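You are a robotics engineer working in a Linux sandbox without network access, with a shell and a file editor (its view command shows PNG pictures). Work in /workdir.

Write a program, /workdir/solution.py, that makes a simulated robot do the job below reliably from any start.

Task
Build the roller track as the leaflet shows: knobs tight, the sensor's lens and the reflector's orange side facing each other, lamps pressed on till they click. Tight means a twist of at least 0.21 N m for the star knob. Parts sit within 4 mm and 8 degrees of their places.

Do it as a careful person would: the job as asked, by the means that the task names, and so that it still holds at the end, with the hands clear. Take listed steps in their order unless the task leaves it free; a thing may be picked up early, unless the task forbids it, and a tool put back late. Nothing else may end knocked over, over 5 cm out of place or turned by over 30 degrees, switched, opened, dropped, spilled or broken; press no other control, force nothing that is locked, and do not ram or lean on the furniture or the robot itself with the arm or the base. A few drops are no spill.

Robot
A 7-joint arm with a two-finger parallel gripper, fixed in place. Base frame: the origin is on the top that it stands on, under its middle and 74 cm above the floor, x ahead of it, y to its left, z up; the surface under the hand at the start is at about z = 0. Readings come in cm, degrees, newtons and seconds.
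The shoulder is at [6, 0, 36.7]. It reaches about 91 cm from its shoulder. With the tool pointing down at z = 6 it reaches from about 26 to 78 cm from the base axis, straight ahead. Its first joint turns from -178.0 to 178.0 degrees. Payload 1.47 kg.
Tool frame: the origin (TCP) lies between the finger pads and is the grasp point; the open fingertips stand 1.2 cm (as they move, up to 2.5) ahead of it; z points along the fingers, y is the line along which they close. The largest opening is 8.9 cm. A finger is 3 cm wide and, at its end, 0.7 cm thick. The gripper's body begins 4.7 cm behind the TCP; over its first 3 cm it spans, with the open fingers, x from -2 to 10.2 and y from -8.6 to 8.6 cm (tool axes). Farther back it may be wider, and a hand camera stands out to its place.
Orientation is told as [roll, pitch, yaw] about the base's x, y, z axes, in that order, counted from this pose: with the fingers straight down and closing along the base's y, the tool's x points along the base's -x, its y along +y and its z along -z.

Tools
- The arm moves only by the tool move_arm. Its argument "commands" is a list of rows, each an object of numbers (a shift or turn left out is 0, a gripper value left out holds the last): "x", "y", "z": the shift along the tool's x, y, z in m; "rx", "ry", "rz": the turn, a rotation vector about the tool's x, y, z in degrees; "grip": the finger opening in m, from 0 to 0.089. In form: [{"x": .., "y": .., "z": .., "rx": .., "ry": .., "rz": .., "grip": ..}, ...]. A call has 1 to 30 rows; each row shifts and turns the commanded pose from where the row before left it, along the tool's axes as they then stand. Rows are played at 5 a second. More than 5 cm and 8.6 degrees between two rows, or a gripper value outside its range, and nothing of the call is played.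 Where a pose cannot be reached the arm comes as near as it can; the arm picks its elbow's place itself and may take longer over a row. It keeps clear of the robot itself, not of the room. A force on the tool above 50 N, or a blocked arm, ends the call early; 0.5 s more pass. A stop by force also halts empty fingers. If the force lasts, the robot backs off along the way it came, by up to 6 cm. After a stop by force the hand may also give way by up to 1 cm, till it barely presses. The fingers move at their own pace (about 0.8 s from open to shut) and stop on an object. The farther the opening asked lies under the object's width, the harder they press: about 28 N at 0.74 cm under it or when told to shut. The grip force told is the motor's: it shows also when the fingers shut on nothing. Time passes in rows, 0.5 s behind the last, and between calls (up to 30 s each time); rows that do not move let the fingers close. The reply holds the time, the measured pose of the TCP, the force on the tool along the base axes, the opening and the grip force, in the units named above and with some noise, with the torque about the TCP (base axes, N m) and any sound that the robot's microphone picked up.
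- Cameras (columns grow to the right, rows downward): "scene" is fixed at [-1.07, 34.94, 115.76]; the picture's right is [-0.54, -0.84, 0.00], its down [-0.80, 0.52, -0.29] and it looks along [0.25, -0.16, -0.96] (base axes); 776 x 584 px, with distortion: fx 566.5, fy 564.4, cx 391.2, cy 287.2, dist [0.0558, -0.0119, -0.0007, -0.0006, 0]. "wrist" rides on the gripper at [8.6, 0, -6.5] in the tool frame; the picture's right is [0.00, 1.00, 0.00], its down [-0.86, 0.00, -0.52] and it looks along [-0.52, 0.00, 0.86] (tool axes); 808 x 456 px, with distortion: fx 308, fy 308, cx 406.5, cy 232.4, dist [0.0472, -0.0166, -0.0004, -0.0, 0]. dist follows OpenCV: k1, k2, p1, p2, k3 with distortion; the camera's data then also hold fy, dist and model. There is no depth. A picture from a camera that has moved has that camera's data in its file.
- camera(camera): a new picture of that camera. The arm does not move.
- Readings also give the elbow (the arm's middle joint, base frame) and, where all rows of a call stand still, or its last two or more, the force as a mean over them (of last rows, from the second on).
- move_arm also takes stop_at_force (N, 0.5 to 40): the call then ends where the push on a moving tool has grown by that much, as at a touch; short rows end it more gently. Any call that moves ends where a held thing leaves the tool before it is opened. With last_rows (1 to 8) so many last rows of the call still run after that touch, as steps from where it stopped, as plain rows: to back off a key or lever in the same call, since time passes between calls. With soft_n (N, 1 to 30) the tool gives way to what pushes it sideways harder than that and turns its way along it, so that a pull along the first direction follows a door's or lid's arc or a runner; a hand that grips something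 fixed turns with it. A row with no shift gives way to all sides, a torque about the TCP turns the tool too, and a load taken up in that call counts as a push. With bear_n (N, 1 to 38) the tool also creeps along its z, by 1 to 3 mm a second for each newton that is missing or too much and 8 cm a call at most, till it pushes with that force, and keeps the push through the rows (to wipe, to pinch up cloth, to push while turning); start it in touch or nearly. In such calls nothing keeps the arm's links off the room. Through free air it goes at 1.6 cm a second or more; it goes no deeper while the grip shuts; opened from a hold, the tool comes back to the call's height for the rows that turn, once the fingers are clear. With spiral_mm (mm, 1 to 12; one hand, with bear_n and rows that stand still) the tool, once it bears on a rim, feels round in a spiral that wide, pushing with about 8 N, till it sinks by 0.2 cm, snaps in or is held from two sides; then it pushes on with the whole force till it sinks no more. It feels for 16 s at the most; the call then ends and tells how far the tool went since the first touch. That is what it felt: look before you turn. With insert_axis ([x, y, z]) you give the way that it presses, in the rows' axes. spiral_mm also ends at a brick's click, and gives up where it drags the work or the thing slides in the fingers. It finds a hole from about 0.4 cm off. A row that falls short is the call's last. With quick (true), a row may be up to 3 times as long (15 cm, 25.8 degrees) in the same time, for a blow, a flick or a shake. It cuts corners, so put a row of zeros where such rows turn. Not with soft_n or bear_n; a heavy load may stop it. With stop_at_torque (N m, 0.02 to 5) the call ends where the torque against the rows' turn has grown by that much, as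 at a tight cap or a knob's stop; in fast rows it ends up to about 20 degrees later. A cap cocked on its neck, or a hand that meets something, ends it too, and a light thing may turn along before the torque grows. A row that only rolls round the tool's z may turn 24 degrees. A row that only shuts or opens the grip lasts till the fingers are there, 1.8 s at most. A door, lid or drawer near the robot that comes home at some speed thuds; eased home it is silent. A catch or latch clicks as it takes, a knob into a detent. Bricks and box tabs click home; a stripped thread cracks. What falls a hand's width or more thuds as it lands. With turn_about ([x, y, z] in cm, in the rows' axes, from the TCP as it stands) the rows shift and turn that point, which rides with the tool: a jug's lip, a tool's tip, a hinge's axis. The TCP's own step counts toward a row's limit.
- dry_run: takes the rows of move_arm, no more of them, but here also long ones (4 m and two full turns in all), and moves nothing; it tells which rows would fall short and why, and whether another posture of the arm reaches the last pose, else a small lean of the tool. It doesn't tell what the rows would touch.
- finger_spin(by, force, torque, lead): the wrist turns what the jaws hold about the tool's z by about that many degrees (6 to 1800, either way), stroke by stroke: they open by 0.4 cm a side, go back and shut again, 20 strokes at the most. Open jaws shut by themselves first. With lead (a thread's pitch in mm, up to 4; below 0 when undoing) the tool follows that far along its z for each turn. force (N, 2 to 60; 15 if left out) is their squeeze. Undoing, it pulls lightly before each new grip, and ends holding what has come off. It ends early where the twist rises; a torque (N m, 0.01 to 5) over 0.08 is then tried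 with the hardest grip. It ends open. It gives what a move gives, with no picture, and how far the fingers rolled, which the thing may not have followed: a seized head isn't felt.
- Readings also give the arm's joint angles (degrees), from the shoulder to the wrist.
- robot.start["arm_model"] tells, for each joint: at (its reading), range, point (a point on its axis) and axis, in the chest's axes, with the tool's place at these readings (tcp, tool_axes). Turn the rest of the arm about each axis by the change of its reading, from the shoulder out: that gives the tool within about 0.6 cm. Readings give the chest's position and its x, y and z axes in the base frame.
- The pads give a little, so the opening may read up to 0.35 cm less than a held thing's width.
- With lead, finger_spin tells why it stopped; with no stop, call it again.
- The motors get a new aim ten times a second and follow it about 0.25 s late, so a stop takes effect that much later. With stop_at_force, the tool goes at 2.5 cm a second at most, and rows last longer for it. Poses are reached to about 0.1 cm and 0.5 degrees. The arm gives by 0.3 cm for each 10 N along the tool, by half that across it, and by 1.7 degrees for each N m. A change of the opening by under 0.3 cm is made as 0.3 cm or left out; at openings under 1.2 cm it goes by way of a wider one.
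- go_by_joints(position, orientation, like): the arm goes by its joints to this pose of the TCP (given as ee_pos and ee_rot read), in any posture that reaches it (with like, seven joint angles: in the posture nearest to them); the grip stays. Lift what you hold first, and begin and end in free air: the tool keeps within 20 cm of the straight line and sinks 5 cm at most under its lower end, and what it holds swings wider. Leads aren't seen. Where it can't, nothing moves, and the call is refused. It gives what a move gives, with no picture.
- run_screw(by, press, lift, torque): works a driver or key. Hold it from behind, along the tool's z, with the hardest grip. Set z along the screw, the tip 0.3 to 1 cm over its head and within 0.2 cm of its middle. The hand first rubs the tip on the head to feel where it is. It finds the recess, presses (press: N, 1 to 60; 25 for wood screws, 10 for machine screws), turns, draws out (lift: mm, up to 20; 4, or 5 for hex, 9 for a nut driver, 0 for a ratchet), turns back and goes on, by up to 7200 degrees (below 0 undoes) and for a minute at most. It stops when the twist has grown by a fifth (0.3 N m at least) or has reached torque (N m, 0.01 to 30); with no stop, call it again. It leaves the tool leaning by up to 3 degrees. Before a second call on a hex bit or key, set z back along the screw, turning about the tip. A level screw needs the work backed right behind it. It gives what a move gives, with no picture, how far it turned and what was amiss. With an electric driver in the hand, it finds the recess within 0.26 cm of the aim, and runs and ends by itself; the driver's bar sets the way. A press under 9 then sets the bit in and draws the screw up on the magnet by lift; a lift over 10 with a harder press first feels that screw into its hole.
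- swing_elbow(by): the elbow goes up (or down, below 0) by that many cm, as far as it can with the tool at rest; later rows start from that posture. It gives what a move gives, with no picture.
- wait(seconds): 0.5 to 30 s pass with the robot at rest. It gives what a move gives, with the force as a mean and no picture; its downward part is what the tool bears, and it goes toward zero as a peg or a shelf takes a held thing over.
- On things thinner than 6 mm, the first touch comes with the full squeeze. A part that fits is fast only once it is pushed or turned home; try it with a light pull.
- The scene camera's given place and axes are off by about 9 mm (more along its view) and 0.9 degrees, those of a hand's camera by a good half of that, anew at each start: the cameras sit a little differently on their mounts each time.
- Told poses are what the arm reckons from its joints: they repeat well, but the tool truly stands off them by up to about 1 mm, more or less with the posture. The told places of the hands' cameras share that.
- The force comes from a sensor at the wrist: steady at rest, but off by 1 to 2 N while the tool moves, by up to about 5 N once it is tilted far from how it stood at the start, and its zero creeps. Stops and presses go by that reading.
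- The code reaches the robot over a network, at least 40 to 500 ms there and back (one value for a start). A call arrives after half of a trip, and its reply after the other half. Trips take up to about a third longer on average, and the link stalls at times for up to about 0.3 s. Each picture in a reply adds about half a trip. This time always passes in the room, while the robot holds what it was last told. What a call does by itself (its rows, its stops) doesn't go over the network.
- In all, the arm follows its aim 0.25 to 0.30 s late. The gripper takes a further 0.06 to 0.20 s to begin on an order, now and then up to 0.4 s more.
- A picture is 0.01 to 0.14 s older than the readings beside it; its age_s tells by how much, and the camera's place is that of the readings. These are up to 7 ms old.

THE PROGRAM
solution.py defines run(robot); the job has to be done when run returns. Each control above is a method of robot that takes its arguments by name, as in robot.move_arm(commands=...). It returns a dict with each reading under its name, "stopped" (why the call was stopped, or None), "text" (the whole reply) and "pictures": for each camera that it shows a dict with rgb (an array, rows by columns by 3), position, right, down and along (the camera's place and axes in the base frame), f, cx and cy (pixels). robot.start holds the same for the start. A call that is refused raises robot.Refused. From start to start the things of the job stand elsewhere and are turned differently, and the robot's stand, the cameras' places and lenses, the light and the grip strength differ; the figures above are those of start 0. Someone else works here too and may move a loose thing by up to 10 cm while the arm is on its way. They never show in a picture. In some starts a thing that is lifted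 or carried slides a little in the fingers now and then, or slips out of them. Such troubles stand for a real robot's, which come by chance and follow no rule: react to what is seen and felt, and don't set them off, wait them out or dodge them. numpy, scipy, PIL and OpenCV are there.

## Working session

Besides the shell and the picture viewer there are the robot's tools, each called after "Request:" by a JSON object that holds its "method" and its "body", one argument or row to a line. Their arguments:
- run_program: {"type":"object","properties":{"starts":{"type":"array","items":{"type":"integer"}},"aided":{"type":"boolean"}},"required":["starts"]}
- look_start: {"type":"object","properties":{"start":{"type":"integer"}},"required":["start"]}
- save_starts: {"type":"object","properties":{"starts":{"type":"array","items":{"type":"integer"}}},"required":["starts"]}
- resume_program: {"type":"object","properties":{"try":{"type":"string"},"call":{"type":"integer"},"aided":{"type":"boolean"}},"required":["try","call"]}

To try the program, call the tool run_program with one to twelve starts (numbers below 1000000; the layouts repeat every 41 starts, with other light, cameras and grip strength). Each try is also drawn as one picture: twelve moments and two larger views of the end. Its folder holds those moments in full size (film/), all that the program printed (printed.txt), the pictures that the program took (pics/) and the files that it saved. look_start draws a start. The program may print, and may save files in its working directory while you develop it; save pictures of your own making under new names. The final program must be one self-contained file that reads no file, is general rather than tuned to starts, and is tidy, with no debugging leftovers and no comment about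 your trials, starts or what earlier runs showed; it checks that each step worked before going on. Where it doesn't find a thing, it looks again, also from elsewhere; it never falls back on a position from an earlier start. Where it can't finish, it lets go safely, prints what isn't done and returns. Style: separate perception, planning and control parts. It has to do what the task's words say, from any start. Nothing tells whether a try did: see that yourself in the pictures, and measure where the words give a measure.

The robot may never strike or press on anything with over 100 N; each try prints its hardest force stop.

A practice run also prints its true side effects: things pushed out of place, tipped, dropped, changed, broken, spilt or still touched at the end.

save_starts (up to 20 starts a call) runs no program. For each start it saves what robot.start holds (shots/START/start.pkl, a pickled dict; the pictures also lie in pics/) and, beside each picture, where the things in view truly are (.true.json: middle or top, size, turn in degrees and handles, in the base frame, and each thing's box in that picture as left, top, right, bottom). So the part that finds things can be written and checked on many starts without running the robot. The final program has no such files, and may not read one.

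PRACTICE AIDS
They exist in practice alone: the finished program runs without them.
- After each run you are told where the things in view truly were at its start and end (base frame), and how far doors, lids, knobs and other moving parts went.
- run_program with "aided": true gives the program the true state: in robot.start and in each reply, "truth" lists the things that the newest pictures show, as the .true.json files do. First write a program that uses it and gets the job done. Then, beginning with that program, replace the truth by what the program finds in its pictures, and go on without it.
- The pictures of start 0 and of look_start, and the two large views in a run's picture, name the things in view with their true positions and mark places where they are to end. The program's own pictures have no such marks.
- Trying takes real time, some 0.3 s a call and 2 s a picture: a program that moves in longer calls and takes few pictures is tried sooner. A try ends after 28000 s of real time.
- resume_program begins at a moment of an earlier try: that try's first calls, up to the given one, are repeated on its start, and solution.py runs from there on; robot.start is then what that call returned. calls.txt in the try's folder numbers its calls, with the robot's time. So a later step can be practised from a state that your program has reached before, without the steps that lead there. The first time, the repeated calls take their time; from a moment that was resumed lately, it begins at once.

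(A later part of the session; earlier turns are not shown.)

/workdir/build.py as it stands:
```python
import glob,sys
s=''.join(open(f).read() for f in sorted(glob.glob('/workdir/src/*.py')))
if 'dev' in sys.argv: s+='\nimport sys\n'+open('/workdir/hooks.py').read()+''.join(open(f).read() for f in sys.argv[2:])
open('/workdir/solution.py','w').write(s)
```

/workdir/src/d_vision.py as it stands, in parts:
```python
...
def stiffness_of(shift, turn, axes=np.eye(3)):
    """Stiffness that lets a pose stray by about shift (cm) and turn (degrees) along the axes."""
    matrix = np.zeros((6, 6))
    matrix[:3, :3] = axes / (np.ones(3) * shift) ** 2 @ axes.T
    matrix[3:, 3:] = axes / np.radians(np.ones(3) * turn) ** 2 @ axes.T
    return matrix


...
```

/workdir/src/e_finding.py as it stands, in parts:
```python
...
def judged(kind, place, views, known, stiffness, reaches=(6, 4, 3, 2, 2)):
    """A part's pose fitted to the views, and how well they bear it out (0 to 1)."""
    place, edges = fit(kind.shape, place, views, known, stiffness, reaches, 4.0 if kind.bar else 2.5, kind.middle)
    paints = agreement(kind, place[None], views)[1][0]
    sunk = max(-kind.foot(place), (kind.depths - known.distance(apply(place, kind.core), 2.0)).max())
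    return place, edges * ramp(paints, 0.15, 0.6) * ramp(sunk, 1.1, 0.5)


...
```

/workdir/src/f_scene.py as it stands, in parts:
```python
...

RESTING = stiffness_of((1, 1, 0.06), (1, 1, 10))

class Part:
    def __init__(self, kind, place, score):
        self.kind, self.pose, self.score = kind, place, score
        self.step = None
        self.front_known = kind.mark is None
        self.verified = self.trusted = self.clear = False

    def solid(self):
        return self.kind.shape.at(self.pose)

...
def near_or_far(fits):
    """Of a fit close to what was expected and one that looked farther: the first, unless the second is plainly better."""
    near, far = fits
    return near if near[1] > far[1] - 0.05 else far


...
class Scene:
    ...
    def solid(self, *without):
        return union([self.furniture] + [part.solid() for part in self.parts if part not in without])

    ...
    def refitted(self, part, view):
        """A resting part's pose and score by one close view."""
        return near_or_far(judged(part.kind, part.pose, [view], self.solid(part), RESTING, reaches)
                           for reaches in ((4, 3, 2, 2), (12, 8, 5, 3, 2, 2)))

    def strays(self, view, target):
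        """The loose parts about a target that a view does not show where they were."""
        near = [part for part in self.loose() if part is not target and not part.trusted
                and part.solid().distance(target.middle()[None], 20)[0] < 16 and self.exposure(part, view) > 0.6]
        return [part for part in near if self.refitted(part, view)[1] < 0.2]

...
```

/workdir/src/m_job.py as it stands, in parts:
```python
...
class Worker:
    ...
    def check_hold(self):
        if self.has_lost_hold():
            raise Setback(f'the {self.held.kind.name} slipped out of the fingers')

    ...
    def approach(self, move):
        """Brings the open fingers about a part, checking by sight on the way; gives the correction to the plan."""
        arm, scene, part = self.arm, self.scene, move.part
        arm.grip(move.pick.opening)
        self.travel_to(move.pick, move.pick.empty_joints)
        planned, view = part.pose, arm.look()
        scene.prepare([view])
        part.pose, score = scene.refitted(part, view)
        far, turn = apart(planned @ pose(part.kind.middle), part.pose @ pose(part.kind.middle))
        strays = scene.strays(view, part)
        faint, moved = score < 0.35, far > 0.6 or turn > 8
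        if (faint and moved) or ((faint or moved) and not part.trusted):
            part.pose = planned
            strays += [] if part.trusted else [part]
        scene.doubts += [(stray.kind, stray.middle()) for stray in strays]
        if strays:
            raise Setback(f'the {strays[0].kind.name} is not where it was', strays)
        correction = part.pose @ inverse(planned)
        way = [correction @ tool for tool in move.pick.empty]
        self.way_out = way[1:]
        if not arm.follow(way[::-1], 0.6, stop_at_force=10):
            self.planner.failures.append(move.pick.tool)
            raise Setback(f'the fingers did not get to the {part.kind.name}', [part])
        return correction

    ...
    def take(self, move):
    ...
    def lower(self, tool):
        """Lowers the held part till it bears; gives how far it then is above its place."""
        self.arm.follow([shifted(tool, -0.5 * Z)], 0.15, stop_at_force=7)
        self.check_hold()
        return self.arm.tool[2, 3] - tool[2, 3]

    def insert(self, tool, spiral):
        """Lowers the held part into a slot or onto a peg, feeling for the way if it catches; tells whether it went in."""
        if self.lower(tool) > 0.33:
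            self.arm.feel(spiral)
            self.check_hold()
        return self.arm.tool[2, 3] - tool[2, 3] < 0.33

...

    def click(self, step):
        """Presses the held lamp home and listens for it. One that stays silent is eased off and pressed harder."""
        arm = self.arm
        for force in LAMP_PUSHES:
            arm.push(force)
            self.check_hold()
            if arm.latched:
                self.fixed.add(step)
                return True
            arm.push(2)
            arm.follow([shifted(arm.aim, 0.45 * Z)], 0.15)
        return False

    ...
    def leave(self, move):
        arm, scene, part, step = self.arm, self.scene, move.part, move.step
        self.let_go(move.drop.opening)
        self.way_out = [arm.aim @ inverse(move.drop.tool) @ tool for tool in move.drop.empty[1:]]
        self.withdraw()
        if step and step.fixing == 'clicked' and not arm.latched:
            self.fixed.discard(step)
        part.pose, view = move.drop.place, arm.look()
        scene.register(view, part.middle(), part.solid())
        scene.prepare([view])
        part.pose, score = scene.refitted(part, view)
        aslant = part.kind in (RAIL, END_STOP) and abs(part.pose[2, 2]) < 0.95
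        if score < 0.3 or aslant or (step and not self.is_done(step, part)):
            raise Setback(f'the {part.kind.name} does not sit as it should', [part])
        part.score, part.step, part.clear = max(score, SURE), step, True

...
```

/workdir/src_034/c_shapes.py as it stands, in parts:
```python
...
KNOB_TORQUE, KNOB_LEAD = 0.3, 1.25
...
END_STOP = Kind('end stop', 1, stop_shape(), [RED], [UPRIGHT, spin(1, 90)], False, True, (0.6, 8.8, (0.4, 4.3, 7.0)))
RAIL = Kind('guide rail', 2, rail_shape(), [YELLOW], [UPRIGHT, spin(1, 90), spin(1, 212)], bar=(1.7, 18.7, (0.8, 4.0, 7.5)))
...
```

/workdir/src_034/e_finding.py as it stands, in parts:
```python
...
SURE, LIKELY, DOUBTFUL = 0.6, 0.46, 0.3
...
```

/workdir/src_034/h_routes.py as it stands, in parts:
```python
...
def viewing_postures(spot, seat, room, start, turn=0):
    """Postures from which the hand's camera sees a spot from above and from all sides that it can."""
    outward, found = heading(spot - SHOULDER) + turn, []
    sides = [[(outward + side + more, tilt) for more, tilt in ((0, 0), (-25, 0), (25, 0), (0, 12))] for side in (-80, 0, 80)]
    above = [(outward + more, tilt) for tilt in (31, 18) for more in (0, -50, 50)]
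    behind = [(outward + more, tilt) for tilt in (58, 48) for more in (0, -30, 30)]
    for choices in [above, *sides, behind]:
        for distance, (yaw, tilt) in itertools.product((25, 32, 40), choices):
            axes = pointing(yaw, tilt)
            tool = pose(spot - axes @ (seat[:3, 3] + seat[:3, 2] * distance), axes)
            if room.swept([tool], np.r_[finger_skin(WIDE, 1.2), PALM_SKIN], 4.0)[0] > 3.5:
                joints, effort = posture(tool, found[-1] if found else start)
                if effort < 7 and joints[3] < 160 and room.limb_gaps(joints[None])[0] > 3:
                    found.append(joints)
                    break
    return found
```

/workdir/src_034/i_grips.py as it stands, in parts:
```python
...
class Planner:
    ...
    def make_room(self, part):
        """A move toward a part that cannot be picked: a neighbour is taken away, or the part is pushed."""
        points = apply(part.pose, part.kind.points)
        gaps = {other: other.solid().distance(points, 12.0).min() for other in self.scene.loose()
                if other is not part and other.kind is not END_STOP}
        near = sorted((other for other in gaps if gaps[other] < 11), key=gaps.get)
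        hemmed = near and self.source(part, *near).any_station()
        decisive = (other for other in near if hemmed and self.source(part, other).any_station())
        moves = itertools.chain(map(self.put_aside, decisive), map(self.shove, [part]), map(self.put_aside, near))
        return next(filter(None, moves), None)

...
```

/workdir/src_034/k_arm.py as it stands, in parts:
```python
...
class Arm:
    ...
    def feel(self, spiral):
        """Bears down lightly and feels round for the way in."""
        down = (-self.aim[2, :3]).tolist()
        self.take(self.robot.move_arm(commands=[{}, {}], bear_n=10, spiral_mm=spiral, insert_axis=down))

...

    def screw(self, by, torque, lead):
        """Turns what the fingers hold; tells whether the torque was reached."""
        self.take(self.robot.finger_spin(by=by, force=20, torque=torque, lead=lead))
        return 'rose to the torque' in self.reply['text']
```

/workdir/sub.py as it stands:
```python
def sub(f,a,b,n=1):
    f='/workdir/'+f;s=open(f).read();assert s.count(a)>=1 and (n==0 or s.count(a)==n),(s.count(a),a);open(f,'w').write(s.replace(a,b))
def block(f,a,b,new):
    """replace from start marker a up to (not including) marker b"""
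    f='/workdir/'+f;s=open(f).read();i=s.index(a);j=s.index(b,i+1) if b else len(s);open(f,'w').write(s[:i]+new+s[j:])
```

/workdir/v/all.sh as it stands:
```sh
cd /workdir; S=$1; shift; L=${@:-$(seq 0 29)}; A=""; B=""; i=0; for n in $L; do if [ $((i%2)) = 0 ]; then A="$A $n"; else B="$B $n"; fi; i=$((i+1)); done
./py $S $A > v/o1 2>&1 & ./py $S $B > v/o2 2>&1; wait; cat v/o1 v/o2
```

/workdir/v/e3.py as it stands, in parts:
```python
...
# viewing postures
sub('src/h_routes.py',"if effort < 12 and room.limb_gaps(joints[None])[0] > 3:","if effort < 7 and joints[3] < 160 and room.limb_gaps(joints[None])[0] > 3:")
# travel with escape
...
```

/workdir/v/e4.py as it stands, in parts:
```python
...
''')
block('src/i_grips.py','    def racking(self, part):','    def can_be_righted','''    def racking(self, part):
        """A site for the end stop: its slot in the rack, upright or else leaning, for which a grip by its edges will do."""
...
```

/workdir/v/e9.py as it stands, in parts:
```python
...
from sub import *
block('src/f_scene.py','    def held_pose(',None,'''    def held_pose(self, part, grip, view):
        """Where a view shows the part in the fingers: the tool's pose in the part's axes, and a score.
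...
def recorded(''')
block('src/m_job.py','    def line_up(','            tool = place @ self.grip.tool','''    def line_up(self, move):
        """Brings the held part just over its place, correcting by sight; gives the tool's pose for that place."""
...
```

```bash
cd /workdir && cat > v/e10.py <<'EOF'
import sys; sys.path.insert(0,'/workdir')
from sub import *
sub('src/f_scene.py','''    def strays(self, view, target):''','''    def as_left(self, part, view):
        """The pose and score of a part that was just let go; a rail may have stayed perched on a stud."""
        resting = self.refitted(part, view)
        if part.kind is not RAIL:
            return resting
        return near_or_far((resting, judged(RAIL, resting[0], [view], self.solid(part), PERCHED, (8, 5, 3, 2, 2))))

    def strays(self, view, target):''')
sub('src/f_scene.py','''RESTING = stiffness_of((1, 1, 0.06), (1, 1, 10))''','''RESTING, PERCHED = stiffness_of((1, 1, 0.06), (1, 1, 10)), stiffness_of((0.5, 0.5, 0.6), 3)''')
sub('src/f_scene.py','''self.verified = self.trusted = self.clear = False''','''self.verified = self.trusted = self.clear = self.handled = False''')
sub('src/m_job.py','''        part.pose, score = scene.refitted(part, view)
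        aslant''','''        part.pose, score = scene.as_left(part, view)
        aslant''')
sub('src/m_job.py','''part.score, part.step, part.clear = max(score, SURE), step, True''','''part.score, part.step, part.clear, part.handled = max(score, SURE), step, True, True''')
sub('src/i_grips.py','''        moves = itertools.chain(map(self.put_aside, decisive), map(self.shove, [part]), map(self.put_aside, near))''',
'''        untouched = (other for other in near if not other.handled)
        moves = itertools.chain(map(self.put_aside, decisive), map(self.shove, [part]), map(self.put_aside, untouched))''')
block('src/m_job.py','''    def insert(self, tool, spiral):''','''    def click(self, step):''','''    def insert(self, tool, spiral, entry=0.0):
        """Lowers the held part into a slot or onto a peg, feeling for the way if it catches; tells whether it went in."""
        slack = 0.4 * entry if entry > 1.5 else 0.33
        if self.lower(tool) > slack:
            self.arm.feel(spiral)
            self.check_hold()
        return self.arm.tool[2, 3] - tool[2, 3] < slack

    def fix(self, step, tool):
        """Puts the held part aside, or lays, screws or clicks it into its place; tells whether it got there."""
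        self.arm.latched = False
        if step is None:
            return self.insert(tool, 4) if self.held.kind is END_STOP else self.lower(tool) < 0.6
        if step.fixing == 'laid':
            return self.insert(tool, 4, step.entry)
        if step.fixing == 'clicked':
            return self.insert(tool, 3) and self.click(step)
        if self.lower(tool) > step.entry + 0.3:
            return False
        if self.arm.screw(KNOB_TORQUE, KNOB_LEAD):
            self.fixed.add(step)
        return True

''')
block('src/k_arm.py','''    def screw(self, by, torque, lead):''',None,'''    def screw(self, torque, lead):
        """Turns what the fingers hold till something stops it; tells whether that was the torque."""
        for _ in range(4):
            self.take(self.robot.finger_spin(by=1080, force=20, torque=torque, lead=lead))
            if self.stopped:
                break
        return 'rose to the torque' in self.reply['text']
''')
sub('src/h_routes.py','''if effort < 7 and joints[3] < 160 and room''','''if effort < 7 and joints[3] < (154 if abs(joints[4]) > 120 else 160) and room''')
EOF
python3 v/e10.py && grep -n "def stiffness_of" -A8 src/*.py && cat > probes/par.py <<'EOF'

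def run(robot):
    import time
    t=time.time()
    for i in range(6): robot.camera(camera='wrist')
    print('wall',t,time.time())
EOF
python3 build.py dev probes/par.py
```

```text
src/d_vision.py:237:def stiffness_of(shift, turn, axes=np.eye(3)):
src/d_vision.py-238-    """Stiffness that lets a pose stray by about shift (cm) and turn (degrees) along the axes."""
src/d_vision.py-239-    matrix = np.zeros((6, 6))
src/d_vision.py-240-    matrix[:3, :3] = axes / (np.ones(3) * shift) ** 2 @ axes.T
src/d_vision.py-241-    matrix[3:, 3:] = axes / np.radians(np.ones(3) * turn) ** 2 @ axes.T
src/d_vision.py-242-    return matrix
src/d_vision.py-243-
src/d_vision.py-244-
src/d_vision.py-245-def fit(shape, start, views, others, stiffness, reaches=(10, 6, 4, 2.5, 2), gap=4.0, pivot=None, anchor=None):
```

Request:
{"method": "run_program", "body": {
  "starts": [0,1,2,3,4,5,6,7,8,9,10,11],
  "aided": true
}}

```text
start 0: the program ran to its end; ended at 1 s after 6 calls; force stops 0; side effects: none; picture: runs/035_start0/film.png
truly, at the start (base frame, cm): steel roller middle [21.5, 42.9, 1.2], turned 27.0 degrees; steel roller middle [32.1, 51.7, 2.4], turned -5.0 degrees; steel roller middle [40.5, 51.0, 2.4], turned -5.0 degrees; steel roller middle [44.7, 50.6, 2.4], turned -5.0 degrees; steel roller middle [53.0, 49.8, 2.4], turned -5.0 degrees; steel roller middle [57.2, 49.5, 2.4], turned -5.0 degrees; brake roller middle [36.3, 51.3, 2.4], turned -5.0 degrees; brake roller middle [48.8, 50.2, 2.4], turned -5.0 degrees; end stop middle [60.6, 49.2, 4.3], turned -5.0 degrees; guide rail middle [35.5, -11.7, 1.2], turned 0.0 degrees; guide rail middle [34.1, -18.2, 1.2], turned 1.0 degrees; parcel sensor middle [20.2, -33.4, 5.2], turned -61.0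 degrees; reflector middle [28.4, -28.3, 5.2], turned 174.0 degrees; star knob middle [38.9, -31.0, 2.7], turned -119.0 degrees; star knob middle [14.6, -25.6, 2.7], turned 64.0 degrees; star knob middle [57.5, -13.9, 1.5], turned -133.0 degrees
truly, at the end (base frame, cm): steel roller middle [21.5, 42.9, 1.2], turned 27.0 degrees; steel roller middle [32.1, 51.7, 2.4], turned -5.0 degrees; steel roller middle [40.5, 51.0, 2.4], turned -5.0 degrees; steel roller middle [44.7, 50.6, 2.4], turned -5.0 degrees; steel roller middle [53.0, 49.8, 2.4], turned -5.0 degrees; steel roller middle [57.2, 49.5, 2.4], turned -5.0 degrees; brake roller middle [36.3, 51.3, 2.4], turned -5.0 degrees; brake roller middle [48.8, 50.2, 2.4], turned -5.0 degrees; end stop middle [60.6, 49.2, 4.3], turned -5.0 degrees; guide rail middle [35.5, -11.7, 1.2], turned 0.0 degrees; guide rail middle [34.1, -18.2, 1.2], turned 1.0 degrees; parcel sensor middle [20.2, -33.4, 5.2], turned -61.0 degrees; reflector middle [28.4, -28.3, 5.2], turned 174.0 degrees; star knob middle [38.9, -31.0, 2.7], turned -119.0 degrees; star knob middle [14.6, -25.6, 2.7], turned 64.0 degrees; star knob middle [57.5, -13.9, 1.5], turned -133.0 degrees
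wall 1798198710.7811048 1798198721.3574047

start 1: the program ran to its end; ended at 1 s after 6 calls; force stops 0; side effects: none; picture: runs/035_start1/film.png
truly, at the start (base frame, cm): steel roller middle [19.8, 44.5, 2.4], turned 3.0 degrees; steel roller middle [24.0, 44.7, 2.4], turned 3.0 degrees; steel roller middle [9.5, 43.8, 1.2], turned 158.0 degrees; steel roller middle [36.6, 45.3, 2.4], turned 3.0 degrees; steel roller middle [45.0, 45.7, 2.4], turned 3.0 degrees; steel roller middle [59.5, 48.2, 1.2], turned 12.0 degrees; brake roller middle [13.8, 29.4, 1.4], turned -97.0 degrees; brake roller middle [40.8, 45.5, 2.4], turned 3.0 degrees; end stop middle [52.6, 46.1, 4.3], turned 3.0 degrees; guide rail middle [29.7, -17.2, 1.2], turned 2.0 degrees; guide rail middle [35.5, -22.9, 1.2], turned 0.0 degrees; parcel sensor middle [17.3, -37.7, 1.0], turned -62.0 degrees; reflector middle [41.6, -42.6, 4.0], turned 20.0 degrees; star knob middle [47.2, -43.8, 1.5], turned -47.0 degrees; star knob middle [36.5, -45.8, 1.5], turned 118.0 degrees; star knob middle [47.0, -1.3, 1.5], turned 87.0 degrees
truly, at the end (base frame, cm): steel roller middle [19.8, 44.5, 2.4], turned 3.0 degrees; steel roller middle [24.0, 44.7, 2.4], turned 3.0 degrees; steel roller middle [9.5, 43.8, 1.2], turned 158.0 degrees; steel roller middle [36.6, 45.3, 2.4], turned 3.0 degrees; steel roller middle [45.0, 45.7, 2.4], turned 3.0 degrees; steel roller middle [59.5, 48.2, 1.2], turned 12.0 degrees; brake roller middle [13.8, 29.4, 1.4], turned -97.0 degrees; brake roller middle [40.8, 45.5, 2.4], turned 3.0 degrees; end stop middle [52.6, 46.1, 4.3], turned 3.0 degrees; guide rail middle [29.7, -17.2, 1.2], turned 2.0 degrees; guide rail middle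 [35.5, -22.9, 1.2], turned 0.0 degrees; parcel sensor middle [17.3, -37.7, 1.0], turned -62.0 degrees; reflector middle [41.6, -42.6, 4.0], turned 20.0 degrees; star knob middle [47.2, -43.8, 1.5], turned -47.0 degrees; star knob middle [36.5, -45.8, 1.5], turned 118.0 degrees; star knob middle [47.0, -1.3, 1.5], turned 87.0 degrees
wall 1798198648.238194 1798198661.8685024

start 2: the program ran to its end; ended at 1 s after 6 calls; force stops 0; side effects: none; picture: runs/035_start2/film.png
truly, at the start (base frame, cm): steel roller middle [10.1, 43.0, 1.2], turned 178.0 degrees; steel roller middle [25.9, 43.1, 2.4], turned 3.0 degrees; steel roller middle [34.3, 43.5, 2.4], turned 3.0 degrees; steel roller middle [38.5, 43.8, 2.4], turned 3.0 degrees; steel roller middle [46.9, 44.2, 2.4], turned 3.0 degrees; steel roller middle [51.1, 44.4, 2.4], turned 3.0 degrees; brake roller middle [30.1, 43.3, 2.4], turned 3.0 degrees; brake roller middle [42.7, 44.0, 2.4], turned 3.0 degrees; end stop middle [54.5, 44.6, 4.3], turned 3.0 degrees; guide rail middle [36.6, -17.2, 1.2], turned -1.0 degrees; guide rail middle [35.5, -22.9, 1.2], turned 0.0 degrees; parcel sensor middle [16.0, -35.3, 4.0], turned -98.0 degrees; reflector middle [28.2, -31.3, 5.2], turned 87.0 degrees; star knob middle [44.5, -44.5, 1.5], turned 151.0 degrees; star knob middle [35.6, -42.5, 1.5], turned 128.0 degrees; star knob middle [47.2, -3.6, 1.5], turned -7.0 degrees
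truly, at the end (base frame, cm): steel roller middle [10.1, 43.0, 1.2], turned 178.0 degrees; steel roller middle [25.9, 43.1, 2.4], turned 3.0 degrees; steel roller middle [34.3, 43.5, 2.4], turned 3.0 degrees; steel roller middle [38.5, 43.8, 2.4], turned 3.0 degrees; steel roller middle [46.9, 44.2, 2.4], turned 3.0 degrees; steel roller middle [51.1, 44.4, 2.4], turned 3.0 degrees; brake roller middle [30.1, 43.3, 2.4], turned 3.0 degrees; brake roller middle [42.7, 44.0, 2.4], turned 3.0 degrees; end stop middle [54.5, 44.6, 4.3], turned 3.0 degrees; guide rail middle [36.6, -17.2, 1.2], turned -1.0 degrees; guide rail middle [35.5, -22.9, 1.2], turned 0.0 degrees; parcel sensor middle [16.0, -35.3, 4.0], turned -98.0 degrees; reflector middle [28.2, -31.3, 5.2], turned 87.0 degrees; star knob middle [44.5, -44.5, 1.5], turned 151.0 degrees; star knob middle [35.6, -42.5, 1.5], turned 128.0 degrees; star knob middle [47.2, -3.6, 1.5], turned -7.0 degrees
wall 1798198648.1942298 1798198659.976128

start 3: the program ran to its end; ended at 3 s after 6 calls; force stops 0; side effects: none; picture: runs/035_start3/film.png
truly, at the start (base frame, cm): steel roller middle [16.3, 40.1, 2.4], turned 3.0 degrees; steel roller middle [20.5, 40.3, 2.4], turned 3.0 degrees; steel roller middle [28.9, 40.7, 2.4], turned 3.0 degrees; steel roller middle [55.6, 39.3, 1.2], turned 0.0 degrees; steel roller middle [41.4, 41.3, 2.4], turned 3.0 degrees; steel roller middle [45.6, 41.5, 2.4], turned 3.0 degrees; brake roller middle [24.7, 40.5, 2.4], turned 3.0 degrees; brake roller middle [4.8, 38.1, 1.3], turned 9.0 degrees; end stop middle [49.0, 41.6, 4.3], turned 3.0 degrees; guide rail middle [36.4, -21.4, 1.2], turned 1.0 degrees; guide rail middle [36.9,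 -28.7, 1.2], turned 2.0 degrees; parcel sensor middle [20.2, -46.5, 4.0], turned -111.0 degrees; reflector middle [38.5, -39.7, 5.2], turned -114.0 degrees; star knob middle [32.2, -47.6, 1.5], turned 142.0 degrees; star knob middle [33.6, -14.7, 1.5], turned -126.0 degrees; star knob middle [9.6, -32.0, 1.5], turned 140.0 degrees
truly, at the end (base frame, cm): steel roller middle [16.3, 40.1, 2.4], turned 3.0 degrees; steel roller middle [20.5, 40.3, 2.4], turned 3.0 degrees; steel roller middle [28.9, 40.7, 2.4], turned 3.0 degrees; steel roller middle [55.6, 39.3, 1.2], turned 0.0 degrees; steel roller middle [41.4, 41.3, 2.4], turned 3.0 degrees; steel roller middle [45.6, 41.5, 2.4], turned 3.0 degrees; brake roller middle [24.7, 40.5, 2.4], turned 3.0 degrees; brake roller middle [4.8, 38.1, 1.3], turned 9.0 degrees; end stop middle [49.0, 41.6, 4.3], turned 3.0 degrees; guide rail middle [36.4, -21.4, 1.2], turned 1.0 degrees; guide rail middle [36.9, -28.7, 1.2], turned 2.0 degrees; parcel sensor middle [20.2, -46.5, 4.0], turned -111.0 degrees; reflector middle [38.5, -39.7, 5.2], turned -114.0 degrees; star knob middle [32.2, -47.6, 1.5], turned 142.0 degrees; star knob middle [33.6, -14.7, 1.5], turned -126.0 degrees; star knob middle [9.6, -32.0, 1.5], turned 140.0 degrees
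wall 1798198648.2535946 1798198662.8659945

start 4: the program ran to its end; ended at 1 s after 6 calls; force stops 0; side effects: none; picture: runs/035_start4/film.png
truly, at the start (base frame, cm): steel roller middle [36.2, 33.4, 1.2], turned 166.0 degrees; steel roller middle [43.1, 20.6, 2.4], turned -45.0 degrees; steel roller middle [49.1, 14.7, 2.4], turned -45.0 degrees; steel roller middle [52.1, 11.7, 2.4], turned -45.0 degrees; steel roller middle [58.1, 5.8, 2.4], turned -45.0 degrees; steel roller middle [73.9, -11.8, 1.2], turned -178.0 degrees; brake roller middle [27.8, 10.8, 1.2], turned 42.0 degrees; brake roller middle [55.1, 8.8, 2.4], turned -45.0 degrees; end stop middle [63.5, 0.5, 4.3], turned -45.0 degrees; guide rail middle [14.7, -38.6, 1.2], turned -44.0 degrees; guide rail middle [8.4, -39.8, 1.2], turned -45.0 degrees; parcel sensor middle [-17.3, -44.8, 4.0], turned 135.0 degrees; reflector middle [24.7, -57.8, 4.0], turned -25.0 degrees; star knob middle [-13.0, -28.8, 1.5], turned 160.0 degrees; star knob middle [22.4, -17.9, 1.5], turned 116.0 degrees; star knob middle [30.0, -41.1, 1.5], turned 3.0 degrees
truly, at the end (base frame, cm): steel roller middle [36.2, 33.4, 1.2], turned 166.0 degrees; steel roller middle [43.1, 20.6, 2.4], turned -45.0 degrees; steel roller middle [49.1, 14.7, 2.4], turned -45.0 degrees; steel roller middle [52.1, 11.7, 2.4], turned -45.0 degrees; steel roller middle [58.1, 5.8, 2.4], turned -45.0 degrees; steel roller middle [73.9, -11.8, 1.2], turned -178.0 degrees; brake roller middle [27.8, 10.8, 1.2], turned 42.0 degrees; brake roller middle [55.1, 8.8, 2.4], turned -45.0 degrees; end stop middle [63.5, 0.5, 4.3], turned -45.0 degrees; guide rail middle [14.7, -38.6, 1.2], turned -44.0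 degrees; guide rail middle [8.4, -39.8, 1.2], turned -45.0 degrees; parcel sensor middle [-17.3, -44.8, 4.0], turned 135.0 degrees; reflector middle [24.7, -57.8, 4.0], turned -25.0 degrees; star knob middle [-13.0, -28.8, 1.5], turned 160.0 degrees; star knob middle [22.4, -17.9, 1.5], turned 116.0 degrees; star knob middle [30.0, -41.1, 1.5], turned 3.0 degrees
wall 1798198678.8080792 1798198692.261708

start 5: the program ran to its end; ended at 5 s after 6 calls; force stops 0; side effects: none; picture: runs/035_start5/film.png
truly, at the start (base frame, cm): steel roller middle [25.5, 50.1, 1.2], turned 0.0 degrees; steel roller middle [33.4, 49.8, 2.4], turned 2.0 degrees; steel roller middle [41.8, 50.2, 2.4], turned 2.0 degrees; steel roller middle [37.7, 36.3, 1.2], turned 85.0 degrees; steel roller middle [54.4, 50.7, 2.4], turned 2.0 degrees; steel roller middle [58.6, 50.9, 2.4], turned 2.0 degrees; brake roller middle [37.6, 50.0, 2.4], turned 2.0 degrees; brake roller middle [50.2, 50.6, 2.4], turned 2.0 degrees; end stop middle [62.0, 51.1, 4.3], turned 2.0 degrees; guide rail middle [49.3, 13.4, 1.2], turned 92.0 degrees; guide rail middle [35.5, -17.9, 1.2], turned 0.0 degrees; parcel sensor middle [32.2, -4.3, 4.0], turned 4.0 degrees; reflector middle [55.7, -23.4, 4.0], turned 103.0 degrees; star knob middle [13.9, -31.2, 1.5], turned 40.0 degrees; star knob middle [43.1, -12.2, 1.5], turned 4.0 degrees; star knob middle [26.7, 5.8, 1.5], turned -106.0 degrees
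truly, at the end (base frame, cm): steel roller middle [25.5, 50.1, 1.2], turned 0.0 degrees; steel roller middle [33.4, 49.8, 2.4], turned 2.0 degrees; steel roller middle [41.8, 50.2, 2.4], turned 2.0 degrees; steel roller middle [37.7, 36.3, 1.2], turned 85.0 degrees; steel roller middle [54.4, 50.7, 2.4], turned 2.0 degrees; steel roller middle [58.6, 50.9, 2.4], turned 2.0 degrees; brake roller middle [37.6, 50.0, 2.4], turned 2.0 degrees; brake roller middle [50.2, 50.6, 2.4], turned 2.0 degrees; end stop middle [62.0, 51.1, 4.3], turned 2.0 degrees; guide rail middle [49.3, 13.4, 1.2], turned 92.0 degrees; guide rail middle [35.5, -17.9, 1.2], turned 0.0 degrees; parcel sensor middle [32.2, -4.3, 4.0], turned 4.0 degrees; reflector middle [55.7, -23.4, 4.0], turned 103.0 degrees; star knob middle [13.9, -31.2, 1.5], turned 40.0 degrees; star knob middle [43.1, -12.2, 1.5], turned 4.0 degrees; star knob middle [26.7, 5.8, 1.5], turned -106.0 degrees
wall 1798198710.8526282 1798198724.325492

start 6: the program ran to its end; ended at 1 s after 6 calls; force stops 0; side effects: none; picture: runs/035_start6/film.png
truly, at the start (base frame, cm): steel roller middle [9.9, 53.2, 1.2], turned 148.0 degrees; steel roller middle [31.1, 51.6, 2.4], turned 2.0 degrees; steel roller middle [39.5, 51.9, 2.4], turned 2.0 degrees; steel roller middle [19.9, 36.2, 1.2], turned -94.0 degrees; steel roller middle [52.1, 52.3, 2.4], turned 2.0 degrees; steel roller middle [56.3, 52.5, 2.4], turned 2.0 degrees; brake roller middle [35.3, 51.7, 2.4], turned 2.0 degrees; brake roller middle [47.0, 28.4, 1.2], turned 1.0 degrees; end stop middle [59.7, 52.6, 4.3], turned 2.0 degrees; guide rail middle [35.7, -12.2, 1.2], turned -2.0 degrees; guide rail middle [35.5, -17.9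, 1.2], turned 0.0 degrees; parcel sensor middle [49.1, -39.3, 4.0], turned 179.0 degrees; reflector middle [51.9, -27.7, 4.0], turned -52.0 degrees; star knob middle [38.5, -4.7, 1.5], turned 94.0 degrees; star knob middle [37.4, -40.7, 1.5], turned 41.0 degrees; star knob middle [50.5, -2.8, 1.5], turned -127.0 degrees
truly, at the end (base frame, cm): steel roller middle [9.9, 53.2, 1.2], turned 148.0 degrees; steel roller middle [31.1, 51.6, 2.4], turned 2.0 degrees; steel roller middle [39.5, 51.9, 2.4], turned 2.0 degrees; steel roller middle [19.9, 36.2, 1.2], turned -94.0 degrees; steel roller middle [52.1, 52.3, 2.4], turned 2.0 degrees; steel roller middle [56.3, 52.5, 2.4], turned 2.0 degrees; brake roller middle [35.3, 51.7, 2.4], turned 2.0 degrees; brake roller middle [47.0, 28.4, 1.2], turned 1.0 degrees; end stop middle [59.7, 52.6, 4.3], turned 2.0 degrees; guide rail middle [35.7, -12.2, 1.2], turned -2.0 degrees; guide rail middle [35.5, -17.9, 1.2], turned 0.0 degrees; parcel sensor middle [49.1, -39.3, 4.0], turned 179.0 degrees; reflector middle [51.9, -27.7, 4.0], turned -52.0 degrees; star knob middle [38.5, -4.7, 1.5], turned 94.0 degrees; star knob middle [37.4, -40.7, 1.5], turned 41.0 degrees; star knob middle [50.5, -2.8, 1.5], turned -127.0 degrees
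wall 1798198675.4316912 1798198687.7484248

start 7: the program ran to its end; ended at 2 s after 6 calls; force stops 0; side effects: none; picture: runs/035_start7/film.png
truly, at the start (base frame, cm): steel roller middle [20.1, 41.3, 2.4], turned 2.0 degrees; steel roller middle [9.9, 41.6, 1.2], turned 33.0 degrees; steel roller middle [32.7, 41.6, 2.4], turned 2.0 degrees; steel roller middle [36.9, 41.8, 2.4], turned 2.0 degrees; steel roller middle [60.7, 46.2, 1.2], turned -17.0 degrees; steel roller middle [49.5, 42.1, 2.4], turned 2.0 degrees; brake roller middle [28.5, 41.5, 2.4], turned 2.0 degrees; brake roller middle [41.1, 41.9, 2.4], turned 2.0 degrees; end stop middle [52.9, 42.2, 4.3], turned 2.0 degrees; guide rail middle [38.9, -17.6, 1.2], turned 0.0 degrees; guide rail middle [35.5, -22.9, 1.2], turned 0.0 degrees; parcel sensor middle [17.9, -27.8, 4.0], turned 84.0 degrees; reflector middle [45.1, -43.7, 4.0], turned -95.0 degrees; star knob middle [27.0, -42.5, 1.5], turned 9.0 degrees; star knob middle [29.5, -3.3, 1.5], turned 2.0 degrees; star knob middle [13.6, -29.0, 1.5], turned -85.0 degrees
truly, at the end (base frame, cm): steel roller middle [20.1, 41.3, 2.4], turned 2.0 degrees; steel roller middle [9.9, 41.6, 1.2], turned 33.0 degrees; steel roller middle [32.7, 41.6, 2.4], turned 2.0 degrees; steel roller middle [36.9, 41.8, 2.4], turned 2.0 degrees; steel roller middle [60.7, 46.2, 1.2], turned -17.0 degrees; steel roller middle [49.5, 42.1, 2.4], turned 2.0 degrees; brake roller middle [28.5, 41.5, 2.4], turned 2.0 degrees; brake roller middle [41.1, 41.9, 2.4], turned 2.0 degrees; end stop middle [52.9, 42.2, 4.3], turned 2.0 degrees; guide rail middle [38.9, -17.6, 1.2], turned 0.0 degrees; guide rail middle [35.5,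 -22.9, 1.2], turned 0.0 degrees; parcel sensor middle [17.9, -27.8, 4.0], turned 84.0 degrees; reflector middle [45.1, -43.7, 4.0], turned -95.0 degrees; star knob middle [27.0, -42.5, 1.5], turned 9.0 degrees; star knob middle [29.5, -3.3, 1.5], turned 2.0 degrees; star knob middle [13.6, -29.0, 1.5], turned -85.0 degrees
wall 1798198706.8558059 1798198718.0370257

start 8: the program ran to its end; ended at 2 s after 6 calls; force stops 0; side effects: none; picture: runs/035_start8/film.png
truly, at the start (base frame, cm): steel roller middle [9.3, 60.0, 1.2], turned 37.0 degrees; steel roller middle [23.6, 56.7, 2.4], turned -2.0 degrees; steel roller middle [32.0, 56.4, 2.4], turned -2.0 degrees; steel roller middle [36.2, 56.2, 2.4], turned -2.0 degrees; steel roller middle [44.6, 56.0, 2.4], turned -2.0 degrees; steel roller middle [60.4, 55.6, 1.2], turned 7.0 degrees; brake roller middle [27.8, 56.5, 2.4], turned -2.0 degrees; brake roller middle [40.4, 56.1, 2.4], turned -2.0 degrees; end stop middle [52.2, 55.7, 4.3], turned -2.0 degrees; guide rail middle [33.2, -6.1, 1.2], turned 4.0 degrees; guide rail middle [37.1, -13.0, 1.2], turned -1.0 degrees; parcel sensor middle [25.3, -36.3, 4.0], turned -156.0 degrees; reflector middle [52.0, -27.4, 4.0], turned -158.0 degrees; star knob middle [45.8, -34.9, 1.5], turned 28.0 degrees; star knob middle [16.1, -29.9, 1.5], turned 157.0 degrees; star knob middle [52.1, -19.6, 1.5], turned -13.0 degrees
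truly, at the end (base frame, cm): steel roller middle [9.3, 60.0, 1.2], turned 37.0 degrees; steel roller middle [23.6, 56.7, 2.4], turned -2.0 degrees; steel roller middle [32.0, 56.4, 2.4], turned -2.0 degrees; steel roller middle [36.2, 56.2, 2.4], turned -2.0 degrees; steel roller middle [44.6, 56.0, 2.4], turned -2.0 degrees; steel roller middle [60.4, 55.6, 1.2], turned 7.0 degrees; brake roller middle [27.8, 56.5, 2.4], turned -2.0 degrees; brake roller middle [40.4, 56.1, 2.4], turned -2.0 degrees; end stop middle [52.2, 55.7, 4.3], turned -2.0 degrees; guide rail middle [33.2, -6.1, 1.2], turned 4.0 degrees; guide rail middle [37.1, -13.0, 1.2], turned -1.0 degrees; parcel sensor middle [25.3, -36.3, 4.0], turned -156.0 degrees; reflector middle [52.0, -27.4, 4.0], turned -158.0 degrees; star knob middle [45.8, -34.9, 1.5], turned 28.0 degrees; star knob middle [16.1, -29.9, 1.5], turned 157.0 degrees; star knob middle [52.1, -19.6, 1.5], turned -13.0 degrees
wall 1798198679.0523827 1798198692.3261306

start 9: the program ran to its end; ended at 2 s after 6 calls; force stops 0; side effects: none; picture: runs/035_start9/film.png
truly, at the start (base frame, cm): steel roller middle [8.7, 44.6, 1.2], turned 156.0 degrees; steel roller middle [21.2, 45.1, 2.4], turned 12.0 degrees; steel roller middle [29.5, 46.8, 2.4], turned 12.0 degrees; steel roller middle [32.8, 15.4, 1.2], turned 80.0 degrees; steel roller middle [60.4, 43.3, 1.2], turned -163.0 degrees; steel roller middle [45.9, 50.2, 2.4], turned 12.0 degrees; brake roller middle [25.3, 46.0, 2.4], turned 12.0 degrees; brake roller middle [37.7, 48.5, 2.4], turned 12.0 degrees; end stop middle [49.2, 50.9, 4.3], turned 12.0 degrees; guide rail middle [32.9, -17.7, 1.2], turned 0.0 degrees; guide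 rail middle [38.8, -23.6, 1.2], turned 0.0 degrees; parcel sensor middle [12.1, -27.0, 4.0], turned -155.0 degrees; reflector middle [16.3, -31.1, 4.0], turned 8.0 degrees; star knob middle [55.4, -35.5, 1.5], turned 94.0 degrees; star knob middle [28.3, -38.9, 2.7], turned 96.0 degrees; star knob middle [27.1, -30.4, 2.7], turned 22.0 degrees
truly, at the end (base frame, cm): steel roller middle [8.7, 44.6, 1.2], turned 156.0 degrees; steel roller middle [21.2, 45.1, 2.4], turned 12.0 degrees; steel roller middle [29.5, 46.8, 2.4], turned 12.0 degrees; steel roller middle [32.8, 15.4, 1.2], turned 80.0 degrees; steel roller middle [60.4, 43.3, 1.2], turned -163.0 degrees; steel roller middle [45.9, 50.2, 2.4], turned 12.0 degrees; brake roller middle [25.3, 46.0, 2.4], turned 12.0 degrees; brake roller middle [37.7, 48.5, 2.4], turned 12.0 degrees; end stop middle [49.2, 50.9, 4.3], turned 12.0 degrees; guide rail middle [32.9, -17.7, 1.2], turned 0.0 degrees; guide rail middle [38.8, -23.6, 1.2], turned 0.0 degrees; parcel sensor middle [12.1, -27.0, 4.0], turned -155.0 degrees; reflector middle [16.3, -31.1, 4.0], turned 8.0 degrees; star knob middle [55.4, -35.5, 1.5], turned 94.0 degrees; star knob middle [28.3, -38.9, 2.7], turned 96.0 degrees; star knob middle [27.1, -30.4, 2.7], turned 22.0 degrees
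wall 1798198706.3636875 1798198716.8574476

start 10: the program ran to its end; ended at 2 s after 6 calls; force stops 0; side effects: none; picture: runs/035_start10/film.png
truly, at the start (base frame, cm): steel roller middle [3.5, 39.3, 1.2], turned 35.0 degrees; steel roller middle [16.6, 46.6, 2.4], turned -7.0 degrees; steel roller middle [32.6, 27.4, 1.2], turned -91.0 degrees; steel roller middle [29.2, 45.1, 2.4], turned -7.0 degrees; steel roller middle [37.5, 44.2, 2.4], turned -7.0 degrees; steel roller middle [58.8, 48.0, 1.2], turned -4.0 degrees; brake roller middle [6.2, 54.0, 1.7], turned -132.0 degrees; brake roller middle [33.3, 44.7, 2.4], turned -7.0 degrees; end stop middle [45.0, 43.3, 4.3], turned -7.0 degrees; guide rail middle [30.4, -16.4, 1.2], turned -1.0 degrees; guide rail middle [36.1, -22.8, 1.2], turned 0.0 degrees; parcel sensor middle [52.5, -42.2, 4.0], turned -26.0 degrees; reflector middle [20.0, -34.9, 4.0], turned 34.0 degrees; star knob middle [27.7, -9.2, 1.5], turned 44.0 degrees; star knob middle [37.9, -36.6, 2.7], turned 156.0 degrees; star knob middle [50.0, -3.1, 1.5], turned -107.0 degrees
truly, at the end (base frame, cm): steel roller middle [3.5, 39.3, 1.2], turned 35.0 degrees; steel roller middle [16.6, 46.6, 2.4], turned -7.0 degrees; steel roller middle [32.6, 27.4, 1.2], turned -91.0 degrees; steel roller middle [29.2, 45.1, 2.4], turned -7.0 degrees; steel roller middle [37.5, 44.2, 2.4], turned -7.0 degrees; steel roller middle [58.8, 48.0, 1.2], turned -4.0 degrees; brake roller middle [6.2, 54.0, 1.7], turned -132.0 degrees; brake roller middle [33.3, 44.7, 2.4], turned -7.0 degrees; end stop middle [45.0, 43.3, 4.3], turned -7.0 degrees; guide rail middle [30.4, -16.4, 1.2], turned -1.0 degrees; guide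 rail middle [36.1, -22.8, 1.2], turned 0.0 degrees; parcel sensor middle [52.5, -42.2, 4.0], turned -26.0 degrees; reflector middle [20.0, -34.9, 4.0], turned 34.0 degrees; star knob middle [27.7, -9.2, 1.5], turned 44.0 degrees; star knob middle [37.9, -36.6, 2.7], turned 156.0 degrees; star knob middle [50.0, -3.1, 1.5], turned -107.0 degrees
wall 1798198679.0692496 1798198692.5530927

start 11: the program ran to its end; ended at 2 s after 6 calls; force stops 0; side effects: none; picture: runs/035_start11/film.png
truly, at the start (base frame, cm): steel roller middle [11.3, 45.3, 1.2], turned 5.0 degrees; steel roller middle [23.2, 43.5, 2.4], turned 0.0 degrees; steel roller middle [31.6, 43.5, 2.4], turned 0.0 degrees; steel roller middle [35.8, 43.5, 2.4], turned 0.0 degrees; steel roller middle [44.2, 43.5, 2.4], turned 0.0 degrees; steel roller middle [48.4, 43.5, 2.4], turned 0.0 degrees; brake roller middle [27.4, 43.5, 2.4], turned 0.0 degrees; brake roller middle [56.6, 41.9, 1.2], turned 20.0 degrees; end stop middle [51.8, 43.5, 4.3], turned 0.0 degrees; guide rail middle [30.1, -15.9, 1.2], turned 5.0 degrees; guide rail middle [39.4, -23.8, 1.2], turned -1.0 degrees; parcel sensor middle [26.3, -33.6, 5.2], turned 164.0 degrees; reflector middle [19.6, -36.4, 5.2], turned 53.0 degrees; star knob middle [56.4, -30.8, 1.5], turned -41.0 degrees; star knob middle [21.6, -43.6, 1.5], turned -153.0 degrees; star knob middle [32.1, -0.2, 1.5], turned 24.0 degrees
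truly, at the end (base frame, cm): steel roller middle [11.3, 45.3, 1.2], turned 5.0 degrees; steel roller middle [23.2, 43.5, 2.4], turned 0.0 degrees; steel roller middle [31.6, 43.5, 2.4], turned 0.0 degrees; steel roller middle [35.8, 43.5, 2.4], turned 0.0 degrees; steel roller middle [44.2, 43.5, 2.4], turned 0.0 degrees; steel roller middle [48.4, 43.5, 2.4], turned 0.0 degrees; brake roller middle [27.4, 43.5, 2.4], turned 0.0 degrees; brake roller middle [56.6, 41.9, 1.2], turned 20.0 degrees; end stop middle [51.8, 43.5, 4.3], turned 0.0 degrees; guide rail middle [30.1, -15.9, 1.2], turned 5.0 degrees; guide rail middle [39.4, -23.8, 1.2], turned -1.0 degrees; parcel sensor middle [26.3, -33.6, 5.2], turned 164.0 degrees; reflector middle [19.6, -36.4, 5.2], turned 53.0 degrees; star knob middle [56.4, -30.8, 1.5], turned -41.0 degrees; star knob middle [21.6, -43.6, 1.5], turned -153.0 degrees; star knob middle [32.1, -0.2, 1.5], turned 24.0 degrees
wall 1798198648.2616208 1798198662.3809023
```

```bash
cd /workdir && for d in runs/034_* runs/033_* runs/032_* runs/031_*; do a=$(ls -tr $d/state | head -1); echo $d $(stat -c %y $d/state/$a | cut -c12-19) $(stat -c %y $d/log.txt | cut -c12-19) $(tail -1 $d/log.txt | cut -c1-13) $(ls $d/state | grep -c look); done; uptime
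```

```text
runs/034_start10 09:58:16 10:59:38 2782 #1108 272
runs/034_start11 09:58:19 10:46:04 2316 #840 206
runs/034_start13 09:57:51 10:58:16 1772 #659 179
runs/034_start14 09:57:50 11:03:58 2732 #1152 295
runs/034_start15 09:57:51 11:05:56 2772 #1034 287
runs/034_start17 09:58:19 11:06:32 2752 #1100 289
runs/034_start18 09:58:17 11:02:01 2349 #845 243
runs/034_start8 09:57:51 11:03:03 2070 #871 282
runs/033_start16 07:52:08 08:53:00 2479 #996 264
runs/033_start19 07:51:32 09:23:27 390
runs/033_start21 07:52:03 08:45:59 2150 #902 259
runs/033_start23 07:51:37 08:50:12 2358 #914 259
runs/033_start24 07:52:08 08:33:53 1749 #608 152
runs/033_start26 07:51:38 09:38:58 3690 #291 39
runs/033_start27 07:52:06 08:39:49 1959 #673 172
runs/033_start5 07:51:40 08:55:33 2792 #848 209
runs/032_start19 06:01:51 06:53:13 1736 #742 217
runs/032_start2 06:01:53 07:22:12 2724 #1052 280
runs/032_start22 06:01:54 07:12:25 2276 #921 256
runs/032_start7 06:01:56 07:00:07 1931 #663 170
runs/031_start1 04:43:08 05:42:50 1882 #678 172
runs/031_start12 04:43:56 05:46:59 2158 #663 164
runs/031_start28 04:43:44 05:32:21 1581 #780 223
runs/031_start4 04:43:05 05:44:17 1921 #669 168
runs/031_start6 04:43:03 05:42:27 1858 #668 164
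 11:39:03 up 15:30,  0 users,  load average: 0.06, 0.54, 0.99
```

```bash
cd /workdir && cat v/det.py; python3 build.py dev; time bash v/all.sh v/det.py 2>&1 | cut -c1-250
```

```text
from dev import *
def report(n,sc,t):
    tr=truths(n);out=[]
    for kind in KINDS:
        tk=[np.array(x['centre']) for x in tr if kind.name.split()[-1] in x['name'] and kind.name[:5] in x['name']+kind.name[:5]*(not kind.bar)]
        res=[]
        for p in sc.loose(kind):
            d=min((length(p.middle()-x) for x in tk),default=9)
            if p.score<.6 or .35<d<3 or (d>=3 and len(tk)>=kind.count): res.append(f'{p.score:.2f}'+(f'({d:.1f})' if d<3 else f'(?{p.middle().round().astype(int)})'))
        lost=[x.round().astype(int) for x in tk if all(length(p.middle()-x)>3 for q in [0] for p in sc.loose() if p.kind.name[-4:]==kind.name[-4:])]
        if res or sc.missing(kind) or lost: out.append(f"{kind.name[:6]} {'**' if sc.missing(kind) else ''}{' '.join(res).replace('0.','.')}{' LOST'+str(lost).replace('array','') if lost else ''}")
    print(n,' | '.join(out),f'{time.time()-t:.0f}s',flush=True)
def detect(n):
    F,views=survey(n);t=time.time();sc=Scene(F);sc.find_furniture(views);sc.search(views,[]);report(n,sc,t);return sc
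if __name__=='__main__':
    for n in map(int,sys.argv[1:]): savescene(detect(n),n)
0 end st .47(.4) | sensor .53(.2) 32s
2 end st .47(.4) | red la .60(?[ 43 -36   3]) 41s
4 green  .60(?[  1 -49   3]) | star k .51(?[-26 -13   2]) 27s
6 steel  .66(.4) | star k .58(.7) 27s
8  22s
10  28s
12 green  .55(?[ 26 -31   3]) 24s
14 end st .39(.1) | reflec .58(.1) 35s
16 end st .43(.0) 36s
18 end st .52(.1) 33s
20 end st .56(.1) | red la .82(?[ 54 -37   2]) 26s
22 end st .50(.2) | sensor .54(?[ 23 -38   5]) | red la .57(?[ 30 -14   2]) 31s
24 end st .49(.1) 38s
26 steel  .55(.6) 31s
28 end st .49(.2) 23s
1 end st .72(.4) | red la .60(?[ 38 -10   2]) 27s
3 end st .56(.2) 30s
5  26s
7 end st .57(.0) 30s
9 reflec .72(2.1) 26s
11 brake  .35(.1) | end st .56(.1) | sensor .54(.1) 36s
13  27s
15 star k .71(.4) 23s
17 end st .47(.1) | red la .67(?[ 38 -40   2]) | star k .57(.6) 38s
19 brake  .41(.2) | end st .59(.1) 33s
21 sensor .53(.1) 30s
23 end st .49(.2) | sensor .58(.1) 36s
25 end st .51(.1) | red la .69(?[ 42 -29   3]) | reflec .50(.1) 34s
27 end st .31(.4) | steel  .58(.1) | reflec .59(.1) 38s
29  25s
real	7m41.387s
user	15m1.419s
sys	0m5.747s
```

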